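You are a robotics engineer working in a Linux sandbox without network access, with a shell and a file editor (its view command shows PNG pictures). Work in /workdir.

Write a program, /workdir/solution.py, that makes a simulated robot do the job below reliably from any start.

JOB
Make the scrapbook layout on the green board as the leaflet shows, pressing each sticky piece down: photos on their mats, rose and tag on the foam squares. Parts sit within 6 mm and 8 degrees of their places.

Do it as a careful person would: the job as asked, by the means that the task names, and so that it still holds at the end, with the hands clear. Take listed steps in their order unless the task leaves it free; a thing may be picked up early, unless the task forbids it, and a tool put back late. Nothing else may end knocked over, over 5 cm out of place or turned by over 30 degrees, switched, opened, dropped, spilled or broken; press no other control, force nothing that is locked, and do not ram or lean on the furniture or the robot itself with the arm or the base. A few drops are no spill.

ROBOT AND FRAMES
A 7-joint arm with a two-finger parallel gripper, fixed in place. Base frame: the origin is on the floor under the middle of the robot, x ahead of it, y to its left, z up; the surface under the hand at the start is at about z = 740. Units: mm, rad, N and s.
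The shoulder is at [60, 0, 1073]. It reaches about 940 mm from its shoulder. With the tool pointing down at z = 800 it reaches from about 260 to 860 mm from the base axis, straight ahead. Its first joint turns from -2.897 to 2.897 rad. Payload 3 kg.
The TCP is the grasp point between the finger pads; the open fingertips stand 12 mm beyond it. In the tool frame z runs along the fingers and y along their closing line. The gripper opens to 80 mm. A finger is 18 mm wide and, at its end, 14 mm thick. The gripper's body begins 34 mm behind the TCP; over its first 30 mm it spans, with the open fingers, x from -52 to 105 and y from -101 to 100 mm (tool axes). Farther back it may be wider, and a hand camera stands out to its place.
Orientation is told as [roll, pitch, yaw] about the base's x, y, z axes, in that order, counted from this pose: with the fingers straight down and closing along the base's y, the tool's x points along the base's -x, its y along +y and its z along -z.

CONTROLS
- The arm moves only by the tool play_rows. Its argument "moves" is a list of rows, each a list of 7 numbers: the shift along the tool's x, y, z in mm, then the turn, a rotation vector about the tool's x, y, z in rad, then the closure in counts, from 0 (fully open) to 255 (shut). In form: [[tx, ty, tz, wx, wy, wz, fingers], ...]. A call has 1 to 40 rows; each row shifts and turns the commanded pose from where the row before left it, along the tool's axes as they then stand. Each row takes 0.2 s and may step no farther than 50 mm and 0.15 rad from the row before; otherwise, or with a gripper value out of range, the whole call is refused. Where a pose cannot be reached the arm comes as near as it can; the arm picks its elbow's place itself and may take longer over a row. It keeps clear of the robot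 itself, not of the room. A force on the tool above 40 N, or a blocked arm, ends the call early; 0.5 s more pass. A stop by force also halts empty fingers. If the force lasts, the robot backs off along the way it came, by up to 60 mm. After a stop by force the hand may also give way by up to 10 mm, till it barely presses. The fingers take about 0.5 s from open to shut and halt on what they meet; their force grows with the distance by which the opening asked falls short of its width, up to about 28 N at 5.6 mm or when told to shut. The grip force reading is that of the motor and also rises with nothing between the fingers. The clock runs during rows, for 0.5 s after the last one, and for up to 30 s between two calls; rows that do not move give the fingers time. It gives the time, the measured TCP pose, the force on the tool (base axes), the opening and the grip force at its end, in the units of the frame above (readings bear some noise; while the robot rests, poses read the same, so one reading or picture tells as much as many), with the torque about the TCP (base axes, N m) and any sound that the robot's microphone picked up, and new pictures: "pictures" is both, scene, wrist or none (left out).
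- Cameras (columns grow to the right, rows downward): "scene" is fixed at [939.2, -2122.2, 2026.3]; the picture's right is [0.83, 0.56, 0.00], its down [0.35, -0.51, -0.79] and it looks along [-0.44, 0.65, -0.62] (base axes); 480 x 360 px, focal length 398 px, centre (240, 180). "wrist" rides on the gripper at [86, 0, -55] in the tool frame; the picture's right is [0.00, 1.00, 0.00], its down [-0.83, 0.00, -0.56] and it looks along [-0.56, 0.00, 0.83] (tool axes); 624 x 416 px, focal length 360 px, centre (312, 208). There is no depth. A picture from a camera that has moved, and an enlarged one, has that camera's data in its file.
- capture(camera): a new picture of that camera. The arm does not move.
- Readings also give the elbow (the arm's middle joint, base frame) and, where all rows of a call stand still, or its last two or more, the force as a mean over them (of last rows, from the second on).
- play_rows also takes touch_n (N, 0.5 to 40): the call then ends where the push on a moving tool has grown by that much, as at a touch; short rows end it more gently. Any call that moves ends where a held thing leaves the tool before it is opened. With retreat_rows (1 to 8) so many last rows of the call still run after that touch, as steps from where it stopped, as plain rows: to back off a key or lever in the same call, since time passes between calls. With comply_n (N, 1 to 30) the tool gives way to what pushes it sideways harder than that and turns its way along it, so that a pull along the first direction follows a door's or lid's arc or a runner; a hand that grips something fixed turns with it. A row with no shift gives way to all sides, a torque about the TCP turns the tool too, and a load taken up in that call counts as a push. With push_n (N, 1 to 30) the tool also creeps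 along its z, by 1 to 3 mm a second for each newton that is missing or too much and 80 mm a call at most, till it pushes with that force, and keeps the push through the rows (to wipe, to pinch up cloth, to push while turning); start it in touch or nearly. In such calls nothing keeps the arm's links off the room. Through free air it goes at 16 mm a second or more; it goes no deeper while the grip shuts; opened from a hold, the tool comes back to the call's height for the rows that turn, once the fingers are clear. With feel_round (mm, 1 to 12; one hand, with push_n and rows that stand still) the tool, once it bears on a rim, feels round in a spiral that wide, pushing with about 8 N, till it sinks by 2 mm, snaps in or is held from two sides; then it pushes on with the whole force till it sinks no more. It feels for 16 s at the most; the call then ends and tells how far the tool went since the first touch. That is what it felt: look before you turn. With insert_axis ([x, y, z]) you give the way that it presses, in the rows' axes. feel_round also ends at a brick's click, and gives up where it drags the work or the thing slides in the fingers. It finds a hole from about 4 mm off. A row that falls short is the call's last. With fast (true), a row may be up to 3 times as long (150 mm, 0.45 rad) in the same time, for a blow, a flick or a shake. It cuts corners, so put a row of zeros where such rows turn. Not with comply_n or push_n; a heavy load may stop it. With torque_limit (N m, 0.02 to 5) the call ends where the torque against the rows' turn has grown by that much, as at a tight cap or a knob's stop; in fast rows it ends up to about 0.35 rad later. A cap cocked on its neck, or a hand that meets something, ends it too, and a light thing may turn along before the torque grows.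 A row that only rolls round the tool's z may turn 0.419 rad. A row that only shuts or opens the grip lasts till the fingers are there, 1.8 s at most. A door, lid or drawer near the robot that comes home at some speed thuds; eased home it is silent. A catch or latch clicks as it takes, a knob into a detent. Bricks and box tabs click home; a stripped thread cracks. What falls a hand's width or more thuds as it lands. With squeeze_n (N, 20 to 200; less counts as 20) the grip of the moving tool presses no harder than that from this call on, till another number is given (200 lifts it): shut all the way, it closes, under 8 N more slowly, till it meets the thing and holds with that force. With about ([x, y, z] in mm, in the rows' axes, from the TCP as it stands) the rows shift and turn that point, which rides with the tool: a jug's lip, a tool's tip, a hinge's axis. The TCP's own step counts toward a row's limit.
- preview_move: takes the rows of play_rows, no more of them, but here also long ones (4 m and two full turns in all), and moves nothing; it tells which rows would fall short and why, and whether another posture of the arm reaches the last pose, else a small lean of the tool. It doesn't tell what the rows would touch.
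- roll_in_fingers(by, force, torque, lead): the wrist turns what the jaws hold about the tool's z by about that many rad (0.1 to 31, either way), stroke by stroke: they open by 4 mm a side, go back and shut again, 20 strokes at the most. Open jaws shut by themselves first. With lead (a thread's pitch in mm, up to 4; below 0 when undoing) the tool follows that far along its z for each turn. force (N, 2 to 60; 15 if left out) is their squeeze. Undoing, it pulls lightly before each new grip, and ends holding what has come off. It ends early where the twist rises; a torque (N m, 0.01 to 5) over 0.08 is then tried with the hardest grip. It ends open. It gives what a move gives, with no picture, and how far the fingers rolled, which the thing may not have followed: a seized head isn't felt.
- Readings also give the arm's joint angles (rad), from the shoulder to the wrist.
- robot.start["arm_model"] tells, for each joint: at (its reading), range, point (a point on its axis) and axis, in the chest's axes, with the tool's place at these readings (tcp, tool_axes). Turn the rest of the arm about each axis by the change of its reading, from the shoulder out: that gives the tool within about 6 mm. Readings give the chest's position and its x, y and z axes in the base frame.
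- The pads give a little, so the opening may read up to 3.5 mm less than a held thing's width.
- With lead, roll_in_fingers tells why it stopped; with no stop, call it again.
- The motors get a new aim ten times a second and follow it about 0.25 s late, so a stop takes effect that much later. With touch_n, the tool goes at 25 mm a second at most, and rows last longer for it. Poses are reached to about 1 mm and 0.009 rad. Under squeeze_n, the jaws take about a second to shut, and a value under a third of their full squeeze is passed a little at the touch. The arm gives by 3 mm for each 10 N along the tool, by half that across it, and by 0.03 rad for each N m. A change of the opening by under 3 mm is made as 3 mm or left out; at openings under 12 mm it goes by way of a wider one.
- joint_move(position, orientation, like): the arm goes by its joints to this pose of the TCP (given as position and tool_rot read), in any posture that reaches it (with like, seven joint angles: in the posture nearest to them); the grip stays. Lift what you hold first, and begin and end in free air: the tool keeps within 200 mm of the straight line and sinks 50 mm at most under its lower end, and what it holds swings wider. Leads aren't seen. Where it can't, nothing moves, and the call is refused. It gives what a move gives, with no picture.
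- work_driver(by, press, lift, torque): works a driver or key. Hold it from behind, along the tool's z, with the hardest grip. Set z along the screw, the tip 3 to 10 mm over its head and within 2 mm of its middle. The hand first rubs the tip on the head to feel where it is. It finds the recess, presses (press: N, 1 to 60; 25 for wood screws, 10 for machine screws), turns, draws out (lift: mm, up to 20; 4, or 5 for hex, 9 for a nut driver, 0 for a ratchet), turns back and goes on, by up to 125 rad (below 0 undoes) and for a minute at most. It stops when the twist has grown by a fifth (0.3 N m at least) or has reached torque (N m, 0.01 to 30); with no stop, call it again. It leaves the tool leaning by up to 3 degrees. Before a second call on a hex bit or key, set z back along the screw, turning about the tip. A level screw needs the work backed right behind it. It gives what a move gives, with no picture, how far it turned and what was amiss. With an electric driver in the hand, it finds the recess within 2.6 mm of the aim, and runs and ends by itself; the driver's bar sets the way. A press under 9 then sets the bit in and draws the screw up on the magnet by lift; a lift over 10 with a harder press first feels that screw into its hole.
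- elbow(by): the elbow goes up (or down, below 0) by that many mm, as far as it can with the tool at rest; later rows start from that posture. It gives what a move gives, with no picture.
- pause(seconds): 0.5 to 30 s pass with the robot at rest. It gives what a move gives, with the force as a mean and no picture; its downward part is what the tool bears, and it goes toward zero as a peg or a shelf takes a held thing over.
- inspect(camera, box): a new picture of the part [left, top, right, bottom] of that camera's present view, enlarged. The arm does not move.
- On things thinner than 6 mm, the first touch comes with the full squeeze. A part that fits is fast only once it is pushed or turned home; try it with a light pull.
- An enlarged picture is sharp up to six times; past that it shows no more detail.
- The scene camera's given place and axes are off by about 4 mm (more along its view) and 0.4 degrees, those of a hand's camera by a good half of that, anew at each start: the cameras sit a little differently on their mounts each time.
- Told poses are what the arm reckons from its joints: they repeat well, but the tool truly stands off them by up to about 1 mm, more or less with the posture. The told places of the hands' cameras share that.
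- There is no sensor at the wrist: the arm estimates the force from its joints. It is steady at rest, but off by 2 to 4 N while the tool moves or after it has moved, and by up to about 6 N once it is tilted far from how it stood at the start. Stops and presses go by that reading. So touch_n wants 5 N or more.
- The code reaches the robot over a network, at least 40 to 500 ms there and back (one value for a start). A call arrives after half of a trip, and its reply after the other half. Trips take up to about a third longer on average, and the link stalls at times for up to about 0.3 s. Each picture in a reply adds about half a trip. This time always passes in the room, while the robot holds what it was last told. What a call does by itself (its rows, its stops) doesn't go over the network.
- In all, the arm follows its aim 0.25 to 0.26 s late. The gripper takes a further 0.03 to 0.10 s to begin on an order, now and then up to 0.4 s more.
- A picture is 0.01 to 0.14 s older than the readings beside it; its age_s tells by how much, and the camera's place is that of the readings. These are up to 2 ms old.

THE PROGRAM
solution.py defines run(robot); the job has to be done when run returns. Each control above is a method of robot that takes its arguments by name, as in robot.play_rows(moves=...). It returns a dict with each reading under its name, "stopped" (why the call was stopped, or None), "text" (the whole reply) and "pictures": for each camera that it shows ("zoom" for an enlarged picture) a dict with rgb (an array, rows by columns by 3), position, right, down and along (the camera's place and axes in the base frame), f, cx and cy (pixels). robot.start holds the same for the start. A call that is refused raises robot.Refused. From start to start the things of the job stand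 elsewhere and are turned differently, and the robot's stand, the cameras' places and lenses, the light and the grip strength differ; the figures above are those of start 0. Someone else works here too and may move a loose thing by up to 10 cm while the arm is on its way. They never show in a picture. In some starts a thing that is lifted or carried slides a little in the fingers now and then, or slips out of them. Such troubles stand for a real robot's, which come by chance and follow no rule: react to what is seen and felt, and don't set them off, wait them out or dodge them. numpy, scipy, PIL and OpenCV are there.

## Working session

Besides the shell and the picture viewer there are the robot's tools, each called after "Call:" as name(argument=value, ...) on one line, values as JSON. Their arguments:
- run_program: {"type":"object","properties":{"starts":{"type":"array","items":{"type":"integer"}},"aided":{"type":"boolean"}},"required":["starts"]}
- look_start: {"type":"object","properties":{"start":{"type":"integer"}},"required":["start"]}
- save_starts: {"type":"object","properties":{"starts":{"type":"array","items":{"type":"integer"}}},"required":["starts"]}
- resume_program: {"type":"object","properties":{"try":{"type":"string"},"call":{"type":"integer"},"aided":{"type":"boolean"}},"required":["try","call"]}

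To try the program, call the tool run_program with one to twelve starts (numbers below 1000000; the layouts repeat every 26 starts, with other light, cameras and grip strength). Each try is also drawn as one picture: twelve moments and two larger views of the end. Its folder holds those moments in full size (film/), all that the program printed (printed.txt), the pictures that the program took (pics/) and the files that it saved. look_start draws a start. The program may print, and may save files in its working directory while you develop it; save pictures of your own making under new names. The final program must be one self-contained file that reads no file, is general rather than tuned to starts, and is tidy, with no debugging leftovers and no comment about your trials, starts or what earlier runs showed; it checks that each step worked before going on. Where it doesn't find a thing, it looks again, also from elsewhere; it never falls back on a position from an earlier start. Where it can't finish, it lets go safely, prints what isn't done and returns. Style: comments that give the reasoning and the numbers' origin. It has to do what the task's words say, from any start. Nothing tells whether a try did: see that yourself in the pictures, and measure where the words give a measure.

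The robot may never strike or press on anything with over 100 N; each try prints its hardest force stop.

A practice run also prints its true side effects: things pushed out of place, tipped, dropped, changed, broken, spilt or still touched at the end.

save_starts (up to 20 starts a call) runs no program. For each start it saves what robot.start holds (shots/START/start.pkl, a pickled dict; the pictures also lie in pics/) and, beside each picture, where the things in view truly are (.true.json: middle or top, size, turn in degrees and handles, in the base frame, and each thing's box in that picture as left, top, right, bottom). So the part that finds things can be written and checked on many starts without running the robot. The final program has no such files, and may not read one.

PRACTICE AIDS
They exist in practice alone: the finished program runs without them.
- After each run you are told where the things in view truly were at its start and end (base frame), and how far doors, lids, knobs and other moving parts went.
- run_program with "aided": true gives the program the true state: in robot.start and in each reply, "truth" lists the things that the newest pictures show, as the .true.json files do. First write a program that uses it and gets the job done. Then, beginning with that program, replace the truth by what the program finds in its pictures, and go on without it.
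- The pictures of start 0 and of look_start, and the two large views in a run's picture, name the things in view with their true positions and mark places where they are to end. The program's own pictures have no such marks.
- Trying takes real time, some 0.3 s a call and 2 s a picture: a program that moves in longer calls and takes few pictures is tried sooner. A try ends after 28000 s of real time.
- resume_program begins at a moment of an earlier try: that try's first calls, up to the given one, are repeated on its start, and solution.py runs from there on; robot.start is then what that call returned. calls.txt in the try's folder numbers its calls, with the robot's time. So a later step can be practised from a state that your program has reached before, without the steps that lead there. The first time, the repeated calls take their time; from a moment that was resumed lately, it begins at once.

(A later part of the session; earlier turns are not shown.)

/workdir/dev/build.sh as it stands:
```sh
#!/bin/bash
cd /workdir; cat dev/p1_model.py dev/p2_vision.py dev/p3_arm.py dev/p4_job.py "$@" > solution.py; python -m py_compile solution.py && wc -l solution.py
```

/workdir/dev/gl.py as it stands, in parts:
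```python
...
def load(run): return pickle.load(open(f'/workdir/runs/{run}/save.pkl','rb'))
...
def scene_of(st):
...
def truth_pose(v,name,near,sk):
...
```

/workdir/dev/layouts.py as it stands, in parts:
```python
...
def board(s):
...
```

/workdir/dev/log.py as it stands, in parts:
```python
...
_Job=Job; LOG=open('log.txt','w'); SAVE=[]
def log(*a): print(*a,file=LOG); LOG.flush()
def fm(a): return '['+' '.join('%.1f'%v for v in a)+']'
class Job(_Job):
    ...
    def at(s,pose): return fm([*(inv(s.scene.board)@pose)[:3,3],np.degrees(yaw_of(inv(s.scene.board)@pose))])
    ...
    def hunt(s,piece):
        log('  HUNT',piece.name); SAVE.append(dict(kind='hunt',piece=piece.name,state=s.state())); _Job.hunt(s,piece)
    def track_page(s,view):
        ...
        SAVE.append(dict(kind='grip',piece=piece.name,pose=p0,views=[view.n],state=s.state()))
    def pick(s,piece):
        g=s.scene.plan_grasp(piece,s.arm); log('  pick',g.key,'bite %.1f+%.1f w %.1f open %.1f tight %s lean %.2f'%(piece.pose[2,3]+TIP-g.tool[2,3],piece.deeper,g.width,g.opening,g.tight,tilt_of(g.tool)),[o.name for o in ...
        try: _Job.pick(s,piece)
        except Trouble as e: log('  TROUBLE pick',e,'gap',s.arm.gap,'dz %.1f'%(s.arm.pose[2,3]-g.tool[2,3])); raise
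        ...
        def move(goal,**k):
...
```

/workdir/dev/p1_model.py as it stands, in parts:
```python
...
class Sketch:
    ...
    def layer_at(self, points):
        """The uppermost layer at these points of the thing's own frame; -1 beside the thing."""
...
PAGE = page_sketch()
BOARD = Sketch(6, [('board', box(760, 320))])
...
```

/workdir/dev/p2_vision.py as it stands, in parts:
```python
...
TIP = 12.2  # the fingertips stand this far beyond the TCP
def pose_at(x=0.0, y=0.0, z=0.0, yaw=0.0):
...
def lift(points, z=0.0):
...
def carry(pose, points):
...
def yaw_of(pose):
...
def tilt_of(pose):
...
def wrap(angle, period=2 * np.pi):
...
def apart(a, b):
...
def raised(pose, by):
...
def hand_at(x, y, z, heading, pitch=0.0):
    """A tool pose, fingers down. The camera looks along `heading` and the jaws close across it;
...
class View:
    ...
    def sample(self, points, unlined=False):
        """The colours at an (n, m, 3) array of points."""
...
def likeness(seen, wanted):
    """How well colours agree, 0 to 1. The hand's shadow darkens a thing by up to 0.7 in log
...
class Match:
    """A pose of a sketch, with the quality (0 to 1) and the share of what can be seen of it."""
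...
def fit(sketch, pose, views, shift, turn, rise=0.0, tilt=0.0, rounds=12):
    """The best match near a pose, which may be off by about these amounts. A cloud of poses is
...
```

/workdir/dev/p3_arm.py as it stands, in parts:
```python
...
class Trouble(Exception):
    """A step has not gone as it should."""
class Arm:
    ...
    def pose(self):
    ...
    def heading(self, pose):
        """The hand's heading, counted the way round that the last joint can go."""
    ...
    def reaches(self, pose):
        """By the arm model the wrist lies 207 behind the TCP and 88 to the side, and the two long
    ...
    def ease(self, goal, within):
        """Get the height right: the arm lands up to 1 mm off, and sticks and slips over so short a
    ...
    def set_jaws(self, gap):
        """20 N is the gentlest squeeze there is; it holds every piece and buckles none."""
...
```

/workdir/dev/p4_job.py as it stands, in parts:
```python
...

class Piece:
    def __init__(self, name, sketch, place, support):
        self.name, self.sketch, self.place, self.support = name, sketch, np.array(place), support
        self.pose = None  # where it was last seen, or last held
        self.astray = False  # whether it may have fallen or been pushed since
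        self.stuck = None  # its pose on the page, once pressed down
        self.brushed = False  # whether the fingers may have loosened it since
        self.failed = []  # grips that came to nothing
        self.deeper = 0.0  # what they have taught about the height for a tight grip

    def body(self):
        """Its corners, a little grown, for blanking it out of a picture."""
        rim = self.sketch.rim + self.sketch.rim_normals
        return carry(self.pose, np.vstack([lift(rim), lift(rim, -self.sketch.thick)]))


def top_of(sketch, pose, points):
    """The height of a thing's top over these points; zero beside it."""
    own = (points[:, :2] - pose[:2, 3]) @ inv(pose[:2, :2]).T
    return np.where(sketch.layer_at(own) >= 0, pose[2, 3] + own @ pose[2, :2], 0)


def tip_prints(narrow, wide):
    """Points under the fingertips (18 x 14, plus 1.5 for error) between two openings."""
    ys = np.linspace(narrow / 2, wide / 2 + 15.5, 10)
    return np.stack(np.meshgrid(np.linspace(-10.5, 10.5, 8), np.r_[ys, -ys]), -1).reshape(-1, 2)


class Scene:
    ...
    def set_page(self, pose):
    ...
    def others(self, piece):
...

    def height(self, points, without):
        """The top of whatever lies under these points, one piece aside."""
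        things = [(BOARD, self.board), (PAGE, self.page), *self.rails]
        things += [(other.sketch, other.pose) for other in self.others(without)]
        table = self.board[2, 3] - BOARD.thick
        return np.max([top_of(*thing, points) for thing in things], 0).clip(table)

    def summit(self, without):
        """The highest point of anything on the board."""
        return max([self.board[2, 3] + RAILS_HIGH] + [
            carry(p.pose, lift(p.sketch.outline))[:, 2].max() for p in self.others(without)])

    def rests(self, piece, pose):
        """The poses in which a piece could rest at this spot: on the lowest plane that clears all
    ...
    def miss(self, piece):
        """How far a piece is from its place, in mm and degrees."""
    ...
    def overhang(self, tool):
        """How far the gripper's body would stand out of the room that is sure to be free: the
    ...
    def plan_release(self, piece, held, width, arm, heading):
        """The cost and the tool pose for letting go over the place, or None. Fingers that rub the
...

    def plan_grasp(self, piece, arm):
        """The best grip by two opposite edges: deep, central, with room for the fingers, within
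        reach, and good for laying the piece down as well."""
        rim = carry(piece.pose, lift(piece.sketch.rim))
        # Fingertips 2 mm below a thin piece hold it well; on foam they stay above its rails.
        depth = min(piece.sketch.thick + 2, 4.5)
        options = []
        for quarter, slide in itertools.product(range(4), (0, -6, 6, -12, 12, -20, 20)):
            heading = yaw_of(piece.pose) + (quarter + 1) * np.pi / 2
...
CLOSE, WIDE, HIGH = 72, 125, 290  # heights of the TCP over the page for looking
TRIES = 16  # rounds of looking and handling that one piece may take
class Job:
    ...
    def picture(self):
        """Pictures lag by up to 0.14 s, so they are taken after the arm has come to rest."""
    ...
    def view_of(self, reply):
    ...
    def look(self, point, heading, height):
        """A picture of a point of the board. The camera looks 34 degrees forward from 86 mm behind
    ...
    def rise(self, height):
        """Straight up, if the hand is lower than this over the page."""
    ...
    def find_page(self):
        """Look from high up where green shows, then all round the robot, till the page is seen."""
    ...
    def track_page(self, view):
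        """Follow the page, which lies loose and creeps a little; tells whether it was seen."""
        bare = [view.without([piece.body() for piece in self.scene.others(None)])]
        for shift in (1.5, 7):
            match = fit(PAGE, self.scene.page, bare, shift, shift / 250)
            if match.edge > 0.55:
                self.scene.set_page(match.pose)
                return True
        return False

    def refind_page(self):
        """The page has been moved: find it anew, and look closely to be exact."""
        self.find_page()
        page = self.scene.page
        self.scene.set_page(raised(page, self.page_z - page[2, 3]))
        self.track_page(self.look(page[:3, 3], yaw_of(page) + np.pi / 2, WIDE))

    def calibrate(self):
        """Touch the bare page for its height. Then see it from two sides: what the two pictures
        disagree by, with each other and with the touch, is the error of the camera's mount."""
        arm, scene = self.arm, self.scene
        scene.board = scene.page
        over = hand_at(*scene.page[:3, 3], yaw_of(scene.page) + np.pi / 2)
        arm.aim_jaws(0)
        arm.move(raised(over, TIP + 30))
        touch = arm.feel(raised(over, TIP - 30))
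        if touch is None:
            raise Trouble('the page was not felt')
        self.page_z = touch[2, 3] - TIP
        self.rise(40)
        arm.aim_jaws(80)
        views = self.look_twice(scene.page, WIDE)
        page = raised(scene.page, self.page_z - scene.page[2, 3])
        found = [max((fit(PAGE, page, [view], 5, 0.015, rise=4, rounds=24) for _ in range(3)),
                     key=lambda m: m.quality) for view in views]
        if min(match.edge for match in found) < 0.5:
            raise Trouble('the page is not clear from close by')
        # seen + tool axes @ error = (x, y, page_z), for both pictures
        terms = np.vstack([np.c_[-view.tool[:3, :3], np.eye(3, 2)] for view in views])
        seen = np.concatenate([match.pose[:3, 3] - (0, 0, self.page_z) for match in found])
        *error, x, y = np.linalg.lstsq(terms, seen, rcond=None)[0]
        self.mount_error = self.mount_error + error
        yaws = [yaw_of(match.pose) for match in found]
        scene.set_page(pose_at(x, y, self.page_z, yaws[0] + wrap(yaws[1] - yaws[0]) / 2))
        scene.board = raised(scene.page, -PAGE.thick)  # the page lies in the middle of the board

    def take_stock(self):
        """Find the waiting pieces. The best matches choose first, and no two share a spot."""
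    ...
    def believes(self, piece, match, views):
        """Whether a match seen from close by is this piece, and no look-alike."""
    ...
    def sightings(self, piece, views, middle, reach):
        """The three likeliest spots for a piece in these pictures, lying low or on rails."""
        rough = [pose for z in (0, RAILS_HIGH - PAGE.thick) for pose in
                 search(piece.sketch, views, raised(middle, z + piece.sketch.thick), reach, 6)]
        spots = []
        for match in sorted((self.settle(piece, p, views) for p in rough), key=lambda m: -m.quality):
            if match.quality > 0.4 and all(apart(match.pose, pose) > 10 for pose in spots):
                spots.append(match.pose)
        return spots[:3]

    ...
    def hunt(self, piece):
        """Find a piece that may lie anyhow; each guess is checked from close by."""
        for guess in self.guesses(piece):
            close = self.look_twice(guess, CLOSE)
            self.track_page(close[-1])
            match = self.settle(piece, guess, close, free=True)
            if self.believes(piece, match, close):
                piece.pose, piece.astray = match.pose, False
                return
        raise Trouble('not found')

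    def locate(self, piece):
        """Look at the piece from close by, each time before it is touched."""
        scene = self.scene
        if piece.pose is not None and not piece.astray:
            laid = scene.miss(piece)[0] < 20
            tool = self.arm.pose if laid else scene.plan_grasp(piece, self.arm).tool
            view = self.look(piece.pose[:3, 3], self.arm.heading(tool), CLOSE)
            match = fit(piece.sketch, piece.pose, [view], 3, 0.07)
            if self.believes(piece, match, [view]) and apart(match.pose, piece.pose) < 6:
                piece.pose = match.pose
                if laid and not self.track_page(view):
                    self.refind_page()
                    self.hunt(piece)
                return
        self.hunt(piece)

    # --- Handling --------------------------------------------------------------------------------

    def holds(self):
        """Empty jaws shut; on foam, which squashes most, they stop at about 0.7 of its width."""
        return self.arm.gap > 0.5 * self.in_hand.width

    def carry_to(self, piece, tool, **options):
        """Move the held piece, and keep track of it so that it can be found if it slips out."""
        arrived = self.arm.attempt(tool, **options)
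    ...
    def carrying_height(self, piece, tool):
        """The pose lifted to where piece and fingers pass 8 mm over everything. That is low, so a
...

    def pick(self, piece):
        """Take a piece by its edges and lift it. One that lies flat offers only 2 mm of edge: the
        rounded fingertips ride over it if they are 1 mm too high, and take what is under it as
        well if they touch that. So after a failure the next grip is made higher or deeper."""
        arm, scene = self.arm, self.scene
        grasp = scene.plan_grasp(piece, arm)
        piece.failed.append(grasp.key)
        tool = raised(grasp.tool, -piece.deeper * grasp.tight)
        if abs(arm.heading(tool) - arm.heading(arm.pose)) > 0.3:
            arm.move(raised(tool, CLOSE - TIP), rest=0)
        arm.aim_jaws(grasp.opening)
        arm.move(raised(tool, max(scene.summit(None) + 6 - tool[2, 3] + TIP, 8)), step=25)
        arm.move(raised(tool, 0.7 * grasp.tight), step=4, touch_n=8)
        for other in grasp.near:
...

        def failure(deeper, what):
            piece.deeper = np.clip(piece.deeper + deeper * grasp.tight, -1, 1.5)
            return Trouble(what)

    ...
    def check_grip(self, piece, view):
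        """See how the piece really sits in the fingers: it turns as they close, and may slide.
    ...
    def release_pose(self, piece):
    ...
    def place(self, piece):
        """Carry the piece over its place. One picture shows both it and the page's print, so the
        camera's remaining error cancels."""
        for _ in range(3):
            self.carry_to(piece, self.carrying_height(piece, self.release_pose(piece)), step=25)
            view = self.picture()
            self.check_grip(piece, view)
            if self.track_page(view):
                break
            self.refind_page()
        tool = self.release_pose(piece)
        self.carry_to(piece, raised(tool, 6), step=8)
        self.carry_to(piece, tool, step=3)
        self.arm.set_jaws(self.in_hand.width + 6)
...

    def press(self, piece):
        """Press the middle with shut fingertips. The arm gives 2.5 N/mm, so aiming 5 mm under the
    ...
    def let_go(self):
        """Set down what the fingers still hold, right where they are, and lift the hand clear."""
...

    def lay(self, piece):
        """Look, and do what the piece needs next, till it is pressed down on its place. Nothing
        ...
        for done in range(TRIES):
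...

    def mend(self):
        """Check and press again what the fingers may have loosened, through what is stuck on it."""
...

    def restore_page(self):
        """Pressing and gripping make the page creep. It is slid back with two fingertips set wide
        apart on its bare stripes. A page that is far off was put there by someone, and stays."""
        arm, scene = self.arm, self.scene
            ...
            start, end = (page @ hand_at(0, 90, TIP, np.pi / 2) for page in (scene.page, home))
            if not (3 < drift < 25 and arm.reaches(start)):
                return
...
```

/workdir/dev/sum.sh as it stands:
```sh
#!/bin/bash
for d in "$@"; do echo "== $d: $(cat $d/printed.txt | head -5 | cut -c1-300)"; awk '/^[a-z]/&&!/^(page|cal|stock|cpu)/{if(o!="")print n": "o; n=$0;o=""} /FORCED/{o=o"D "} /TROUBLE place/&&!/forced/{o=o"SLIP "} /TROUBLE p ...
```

```bash
cd /workdir && awk '/^azalea/{f=1} /^leaf/{f=0} f' runs/023_start214/log.txt | grep -E "see|FORCED|TROUBLE" | cut -c1-140 | sed -n 2,8p; awk '/^letter R/{f=1} /^letter K/{f=0} f' runs/023_start203/log.txt | grep -E "see|pick " | cut -c1-140 | sed -n 3,11p; cat runs/023_*/log.txt | awk '/see .* True/{for(i=1;i<=NF;i++)if($i=="q"){n=$2; if(!(n in m)||$(i+1)<m[n])m[n]=$(i+1)}} END{for(k in m)printf "%s %s; ",k,m[k]}'; grep -h "see .* False" runs/023_*/log.txt | sed 's/.*see //; s/ \[.*//' | tr '\n' ';'
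```

```text
  FORCED DROP at [-78.8 3.9 27.9 17.6]
  TROUBLE place forced gap 0.0 [-70.5 52.0 27.9 17.6]
  see azalea photo False q 0.21 c 0.23 e 0.19 s 2.00 [-74.0 49.9 3.5 26.9] err [4.4 45.3 0.6] yaw 9.9 tilt 0/0 v [39, 40]
  see azalea photo False q 0.53 c 0.52 e 0.54 s 2.00 [-37.1 130.9 3.5 89.8] err [41.3 126.2 0.6] yaw 72.9 tilt 0/0 v [44, 45]
  see azalea photo False q 0.51 c 0.51 e 0.52 s 2.00 [-112.8 130.9 3.5 -90.1] err [-34.3 126.2 0.6] yaw -107.1 tilt 0/0 v [47, 48]
  see azalea photo False q 0.50 c 0.53 e 0.47 s 2.00 [-76.7 130.7 3.5 90.2] err [1.7 126.1 0.6] yaw 73.2 tilt 0/0 v [50, 51]
  see azalea photo True q 0.61 c 0.49 e 0.75 s 2.00 [-78.1 3.8 3.5 17.4] err [0.4 -0.8 0.6] yaw 0.4 tilt 0/0 v [56, 57]
  see letter R False q 0.10 c 0.08 e 0.11 s 2.00 [263.7 57.5 3.0 7.3] err [-3.4 38.9 1.1] yaw -2.7 tilt 0/0 v [133, 134]
  see letter R True q 0.83 c 0.86 e 0.80 s 2.00 [267.4 18.6 2.5 10.0] err [0.4 0.1 0.6] yaw 0.1 tilt 1/0 v [138, 139]
  pick (1, 0) bite 2.2+0.0 w 42.0 open 54.0 tight True lean 0.00 [] t 790.0
  TROUBLE pick the fingers did not keep hold of it gap 13.6 dz 13.7
  see letter R True q 0.83 c 0.86 e 0.80 s 2.00 [267.6 19.6 2.7 10.8] err [0.5 0.1 0.8] yaw -0.1 tilt 1/0 v [142, 143]
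  pick (1, -6) bite 2.4+0.2 w 42.0 open 54.0 tight True lean 0.00 [] t 826.3
  TROUBLE pick the fingers did not keep hold of it gap 20.0 dz 13.7
  see letter R True q 0.84 c 0.87 e 0.81 s 2.00 [267.4 19.5 2.9 10.6] err [0.4 -0.1 1.0] yaw -0.3 tilt 1/0 v [146, 147]
  pick (3, 0) bite 2.6+0.5 w 42.0 open 54.0 tight True lean 0.00 [] t 851.4
rose 0.78; tag 0.82; left 0.67; grey 0.77; red 0.86; right 0.56; letter 0.79; leaf 0.74; lake 0.78; azalea 0.61; lake photo False q 0.12 c 0.04 e 0.37 s 2.00;lake photo False q 0.10 c 0.03 e 0.34 s 2.00;leaf sprig False q 0.41 c 0.44 e 0.39 s 2.00;letter R False q 0.10 c 0.08 e 0.11 s 2.00;letter K False q 0.38 c 0.54 e 0.27 s 2.00;tag False q 0.35 c 0.34 e 0.37 s 2.00;lake photo False q 0.25 c 0.23 e 0.28 s 2.00;azalea photo False q 0.21 c 0.23 e 0.19 s 2.00;azalea photo False q 0.53 c 0.52 e 0.54 s 2.00;azalea photo False q 0.51 c 0.51 e 0.52 s 2.00;azalea photo False q 0.50 c 0.53 e 0.47 s 2.00;left foam square False q 0.20 c 0.46 e 0.39 s 2.00;azalea photo False q 0.31 c 0.40 e 0.24 s 2.00;letter A False q 0.33 c 0.38 e 0.29 s 2.00;letter R False q 0.38 c 0.57 e 0.25 s 2.00;
```

```bash
cd /workdir && python - <<'EOF'
def sub(s,a,b,n=1):
    assert s.count(a)>=1,a
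    return s.replace(a,b)
def between(s,a,b,new):
    i=s.index(a); j=s.index(b,i); return s[:i]+new+s[j:]
p='dev/p4_job.py'; s=open(p).read()
s=between(s,"def top_of(","def tip_prints(",'''def top_of(sketch, pose, points):
    """The height of a thing's top over these points (zero beside it), and its colour there."""
    own = (points[:, :2] - pose[:2, 3]) @ inv(pose[:2, :2]).T
    layer = sketch.layer_at(own)
    return np.where(layer >= 0, pose[2, 3] + own @ pose[2, :2], 0), sketch.palette[layer]


''')
s=between(s,"    def height(self, points","    def summit(",'''    def things(self, without):
        return [(BOARD, self.board), (PAGE, self.page), *self.rails,
                *[(other.sketch, other.pose) for other in self.others(without)]]

    def height(self, points, without):
        """The top of whatever lies under these points, one piece aside."""
        tops = [top_of(*thing, points)[0] for thing in self.things(without)]
        return np.max(tops, 0).clip(self.board[2, 3] - BOARD.thick)

    def explains(self, piece, match, views):
        """Whether the colours at a match are more like what is known to be there than like the piece."""
        points = carry(match.pose, lift(piece.sketch.spots))
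        tops, colours = map(np.array, zip(*[top_of(*thing, points) for thing in self.things(piece)]))
        known = colours[tops.argmax(0), np.arange(len(points))]
        alike = np.hstack([likeness(view.sample(points[None]), known) for view in views])
        return np.nansum(alike) / (np.isfinite(alike).sum() + 1) > match.colour + 0.12

''')
s=between(s,"    def plan_grasp(self, piece, arm):","\n# -----",'''    def grasps(self, piece, arm, plane, quarter, slide):
        """The grips by one pair of edges, `slide` mm from the middle, the hand square to `plane`."""
        rim = carry(piece.pose, lift(piece.sketch.rim))
        # Fingertips 2 mm below a thin piece hold it well; on foam they stay above its rails.
        depth = min(piece.sketch.thick + 2, 4.5)
        frame = plane @ pose_at(yaw=(quarter + 1) * np.pi / 2) @ pose_at(slide)
        own = carry(inv(frame), rim)
        if min(-own[:, 0].min(), own[:, 0].max()) < 8:
            return
        band = own[np.abs(own[:, 0]) <= 9]
        low, high = band[:, 1].min(), band[:, 1].max()
        edge = min(band[np.abs(band[:, 1] - side) < 1.5, 2].mean() for side in (low, high))
        width = high - low
        # At the rim of the arm's reach the hand leans in, about the jaws' closing line.
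        leaning = (frame @ hand_at(0, (low + high) / 2, edge - depth, 0, pitch) @ pose_at(z=-TIP)
                   for pitch in (0, -0.1, 0.1, -0.2, 0.2, -0.3, 0.3))
        tool = next((pose for pose in leaning if arm.reaches(pose)), None)
        if tool is None or width > 77:
            return
        release = self.plan_release(piece, inv(tool) @ piece.pose, width, arm, arm.heading(tool))
        if release is None:
            return
        for room in {min(wanted, (80 - width) / 2) for wanted in (6, 3.5)}:
            # The prints reach 2 mm in under the edges: what lies there would be gripped too.
            tips = carry(tool, lift(tip_prints(width - 4, width + 2 * room), TIP))
            spare = (tips[:, 2] - self.height(tips, piece)).min()
            back = max(0, 0.3 - spare)
            near = [other for other in self.others(piece)
                    if (tips[:, 2] + back - top_of(other.sketch, other.pose, tips)[0]).min() < 1.2]
            cost = (release[0] - 2 * min(depth - back, 3) + 10 * (depth - back < LEAST_BITE)
                    + 0.08 * abs(slide) + 0.05 * width - 0.3 * room + 1.5 * len(near)
                    + 3 * tilt_of(tool) + 0.2 * self.overhang(tool)
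                    + 0.4 * abs(wrap(yaw_of(frame) - yaw_of(self.board) - 0.75 * np.pi))
                    + 0.7 * piece.failed.count((quarter, slide)))
            yield SimpleNamespace(cost=cost, key=(quarter, slide), tool=raised(tool, back), near=near,
                                  bite=depth - back, width=width, opening=width + 2 * room,
                                  tight=spare < 1.0)

    def plan_grasp(self, piece, arm):
        """The best grip: deep, central, with room for the fingers, within reach, and good for laying
        the piece down as well. The hand stands upright, or square to a piece that lies aslant."""
        planes = [pose_at(*piece.pose[:3, 3], yaw_of(piece.pose))]
        planes += [piece.pose] if 0.01 < tilt_of(piece.pose) < 0.35 else []
        options = [grasp for way in itertools.product(planes, range(4), (0, -6, 6, -12, 12, -20, 20))
                   for grasp in self.grasps(piece, arm, *way)]
        if not options:
            raise Trouble('no grip within reach')
        return min(options, key=lambda grasp: grasp.cost)

    def plan_push(self, piece, arm):
        """A piece that lies hard by others leaves no room for a finger. Gives the tool's start and
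        the shift of the shortest push with shut fingertips that brings it clear, or None."""
        sketch = piece.sketch
        under = carry(piece.pose, lift(sketch.rim - sketch.rim_normals, -sketch.thick))
        for distance, quarter, aside in itertools.product((12, 25, 40, 60), range(4), (0, -12, 12)):
            frame = pose_at(*piece.pose[:2, 3], 0, yaw_of(piece.pose) + quarter * np.pi / 2)
            frame, shift = frame @ pose_at(0, aside), distance * frame[:3, 0]
            own = carry(inv(frame), under)
            band = own[np.abs(own[:, 1]) < 14]
            rear, _, foot = band[band[:, 0].argmin()]
            track = np.stack(np.meshgrid(np.arange(-24, distance, 2), np.arange(-15, 16, 2)), -1)
            tips = max(foot, self.height(carry(frame, lift(track.reshape(-1, 2) + (rear, 0))),
                                         piece).max()) + 0.5
            way = np.vstack([under + part * shift for part in np.linspace(0.2, 1, 9)])
            if tips > foot + sketch.thick - 1 or (self.height(way, piece) > way[:, 2] + 0.7).any():
                continue
            pushed = copy.copy(piece)
            pushed.pose = self.rests(piece, pose_at(*shift) @ piece.pose)[0]
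            after = copy.copy(self)
            after.pieces = self.others(piece)
            on_board = top_of(BOARD, self.board, pushed.pose[None, :3, 3])[0][0] > 0
            starts = [frame @ hand_at(rear - 14, 0, tips + TIP, turn) for turn in (0, np.pi)]
            start = min(starts, key=lambda pose: (not arm.reaches(pose), self.overhang(pose)))
            if on_board and arm.reaches(start) and after.plan_grasp(pushed, arm).bite >= LEAST_BITE:
                return start, shift
        return None

''')
s=sub(s,"class Piece:\n","LEAST_BITE = 1.4  # the rounded fingertips ride over a piece if they reach less far down its edge\n\n\nclass Piece:\n")
s=sub(s,'''            return False
        for other in self.scene.pieces:
            if other.sketch is piece.sketch:''','''            return False
        if self.scene.explains(piece, match, views):
            return False
        for other in self.scene.pieces:
            if other.sketch is piece.sketch:''')
s=sub(s,"reach, 6)]\n        spots = []","reach, 10)]\n        spots = []")
s=sub(s,"""            if match.quality > 0.4 and all(apart(match.pose, pose) > 10 for pose in spots):
""","""            if (match.quality > 0.35 and all(apart(match.pose, pose) > 10 for pose in spots)
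                    and not self.scene.explains(piece, match, views)):
""")
s=sub(s,"""match.pose, False
                return
""","""match.pose, False
                return close[-1]
""")
s=between(s,"    def locate(self, piece):","    # --- Handling",'''    def locate(self, piece):
        """Look at the piece from close by, each time before it is touched; gives the picture."""
        if piece.pose is not None and not piece.astray:
            laid = self.scene.miss(piece)[0] < 20
            tool = self.arm.pose if laid else self.scene.plan_grasp(piece, self.arm).tool
            view = self.look(piece.pose[:3, 3], self.arm.heading(tool), CLOSE)
            match = fit(piece.sketch, piece.pose, [view], 3, 0.07)
            if self.believes(piece, match, [view]) and apart(match.pose, piece.pose) < 6:
                piece.pose = match.pose
                return view
        return self.hunt(piece)

''')
s=between(s,"    def refind_page(self):","    def calibrate(",'''    def refind_page(self):
        """The page is not where it was: find it anew, and look closely to be exact. If it has gone
        far, someone has moved it, maybe with the board and all the waiting pieces."""
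        scene, before = self.scene, self.scene.page
        self.find_page()
        scene.set_page(raised(scene.page, self.page_z - scene.page[2, 3]))
        self.track_page(self.look(scene.page[:3, 3], yaw_of(scene.page) + np.pi / 2, WIDE))
        if apart(before, scene.page) > 20:
            scene.board, scene.rails = raised(scene.page, -PAGE.thick), []
            for piece in scene.pieces:
                if piece.stuck is None and not piece.astray:
                    piece.pose = None
            self.take_stock()

''')
s=between(s,"    def pick(self, piece):","        piece.failed.append",'''    def push(self, piece, start, shift):
        """Slide a piece with the shut fingertips, which start 4 mm short of it."""
        arm = self.arm
        self.rise(CLOSE - TIP)
        arm.set_jaws(0)
        arm.move(raised(start, 25))
        arm.move(raised(start, 0.7), step=4, touch_n=8)
        if not arm.ease(start, 0.25):
            raise Trouble('the fingers did not get down behind it')
        piece.pose, piece.astray = pose_at(*shift) @ piece.pose, True
        arm.move(pose_at(*shift * (1 + 4 / norm(shift))) @ start, step=3, touch_n=8)
        self.let_go()

    def pick(self, piece, grasp):
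        """Take a piece by its edges and lift it. One that lies flat offers only 2 mm of edge: the
        fingertips ride over it if they are a little high, and take what is under it as well if
        they touch that. So after a failure the next grip is made higher or deeper."""
        arm, scene = self.arm, self.scene
''')
s=sub(s,"""        arm.move(raised(tool, max(scene.summit(None) + 6 - tool[2, 3] + TIP, 8)), step=25)
""","""        above = max(scene.summit(None) + 6 - (tool[2, 3] - TIP), 8) + 50 * tilt_of(tool)
        arm.move(tool @ pose_at(z=-above), step=25)
""")
s=sub(s,"deeper * grasp.tight, -1, 1.5)","deeper * grasp.tight, -0.8, 0.8)")
s=between(s,"        for _ in range(3):\n            self.carry_to(piece, self.carrying","        tool = self.release_pose(piece)\n",'''        self.carry_to(piece, self.carrying_height(piece, self.release_pose(piece)), step=25)
        view = self.picture()
        self.check_grip(piece, view)
        if not self.track_page(view):
            piece.astray = True
            self.let_go()
            self.refind_page()
            return
''')
s=between(s,"    def lay(self, piece):","    def mend(",'''    def advance(self, piece, slack):
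        """Look at a piece and do what it needs next. It sticks only once it is pressed, so up to
        then it can be taken up again."""
        scene = self.scene
        view = self.locate(piece)
        off, askew = scene.miss(piece)
        if off < 20 and not self.track_page(view):
            piece.astray = True
            self.refind_page()
            self.locate(piece)
        # Well within the 6 mm and 8 degrees asked, as the pictures may be 1.5 mm and 2 degrees off.
        off, askew = scene.miss(piece)
        if max(off / 3.3, askew / 4.5) < slack:
            self.press(piece)
            return
        grasp = scene.plan_grasp(piece, self.arm)
        push = grasp.bite < LEAST_BITE and scene.plan_push(piece, self.arm)
        if push:
            self.push(piece, *push)
        else:
            self.pick(piece, grasp)
            self.place(piece)

    def lay(self, piece):
        """Work on a piece till it is pressed down; less strictly once it has proved awkward."""
        trouble, piece.stuck = 'it would not stay on its place', None
        for done in range(TRIES):
            try:
                self.advance(piece, 1 if done < 4 else 1.35)
            except Trouble as error:
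                trouble, piece.astray = str(error), True
                self.let_go()
            if piece.stuck is not None:
                return
            if trouble == 'not found':
                break
        self.faults[piece.name] = trouble

''')
s=sub(s,"3 < drift < 25 and","3 < drift < 45 and")
s=sub(s,"A page that is far off was put there by someone, and stays.","That also holds it square.")
open(p,'w').write(s)
p='dev/log.py'; s=open(p).read()
s=sub(s,"_Job.hunt(s,piece)","return _Job.hunt(s,piece)")
s=sub(s,"def pick(s,piece):\n        g=s.scene.plan_grasp(piece,s.arm); log","def push(s,piece,start,shift):\n        log('  PUSH',s.at(start),fm(s.scene.board[:3,:3].T@shift))\n        try: _Job.push(s,piece,start,shift)\n        except Trouble as e: log('  TROUBLE pick push',e); raise\n    def pick(s,piece,g):\n        log")
s=sub(s,"_Job.pick(s,piece)","_Job.pick(s,piece,g)")
s=sub(s,"(piece.pose[2,3]+TIP-g.tool[2,3],","(g.bite,")
open(p,'w').write(s)
s=open('dev/sum.sh').read().replace('/HUNT/{','/PUSH/{o=o"PUSH "} /HUNT/{'); open('dev/sum.sh','w').write(s)
EOF
cat > dev/g2.py <<'EOF'
exec(open('/workdir/dev/gl.py').read())
import glob,collections
R=collections.defaultdict(list)
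for run in sorted(sum([glob.glob('/workdir/runs/%s_*/save.pkl'%a) for a in sys.argv[1:]],[])):
    S=pickle.load(open(run,'rb'))
    for e in S:
        if e['kind']!='believes': continue
        vs=[view_of(S[i]) for i in e['views']]; sc=scene_of(e['state']); p=[p for p in sc.pieces if p.name==e['piece']][0]
        m=Match(p.sketch,e['pose'],vs); tp,t=truth_pose(vs[-1],p.name,m.pose,p.sketch)
        true=tp is not None and apart(tp,m.pose)<4
        R[(p.name.split()[-2] if 'foam' in p.name else p.name.split()[0],true)].append((m.quality,m.colour,m.edge,sc.explains(p,m,vs)))
for k in sorted(R):
    a=np.array(R[k],float)
    if k[1]: print(k[0],'TRUE n',len(a),'min q/c/e',a[:,:3].min(0).round(2),'med',np.median(a[:,:3],0).round(2),'explained',int(a[:,3].sum()))
    else: b=a[a[:,3]==0]; print('   false n',len(a),'unexplained',len(b),'worst',b[b[:,0].argmax(),:3].round(2) if len(b) else '')
EOF
dev/build.sh dev/log.py; python dev/g2.py 012 013 023
```

```text
1355 solution.py
   false n 5 unexplained 1 worst [0.31 0.4  0.24]
azalea TRUE n 18 min q/c/e [0.61 0.45 0.75] med [0.65 0.48 0.89] explained 0
   false n 1 unexplained 0 worst 
foam TRUE n 43 min q/c/e [0.56 0.72 0.57] med [0.69 0.87 0.77] explained 9
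grey TRUE n 17 min q/c/e [0.76 0.83 0.65] med [0.86 0.9  0.8 ] explained 0
   false n 3 unexplained 0 worst 
lake TRUE n 32 min q/c/e [0.78 0.66 0.88] med [0.81 0.71 0.93] explained 0
   false n 1 unexplained 0 worst 
leaf TRUE n 19 min q/c/e [0.73 0.69 0.7 ] med [0.78 0.76 0.75] explained 0
   false n 4 unexplained 2 worst [0.38 0.57 0.25]
letter TRUE n 76 min q/c/e [0.77 0.72 0.77] med [0.84 0.84 0.83] explained 0
red TRUE n 17 min q/c/e [0.86 0.88 0.8 ] med [0.89 0.93 0.85] explained 0
rose TRUE n 19 min q/c/e [0.76 0.8  0.72] med [0.81 0.82 0.79] explained 0
   false n 1 unexplained 0 worst 
tag TRUE n 17 min q/c/e [0.74 0.63 0.84] med [0.86 0.85 0.87] explained 0
```

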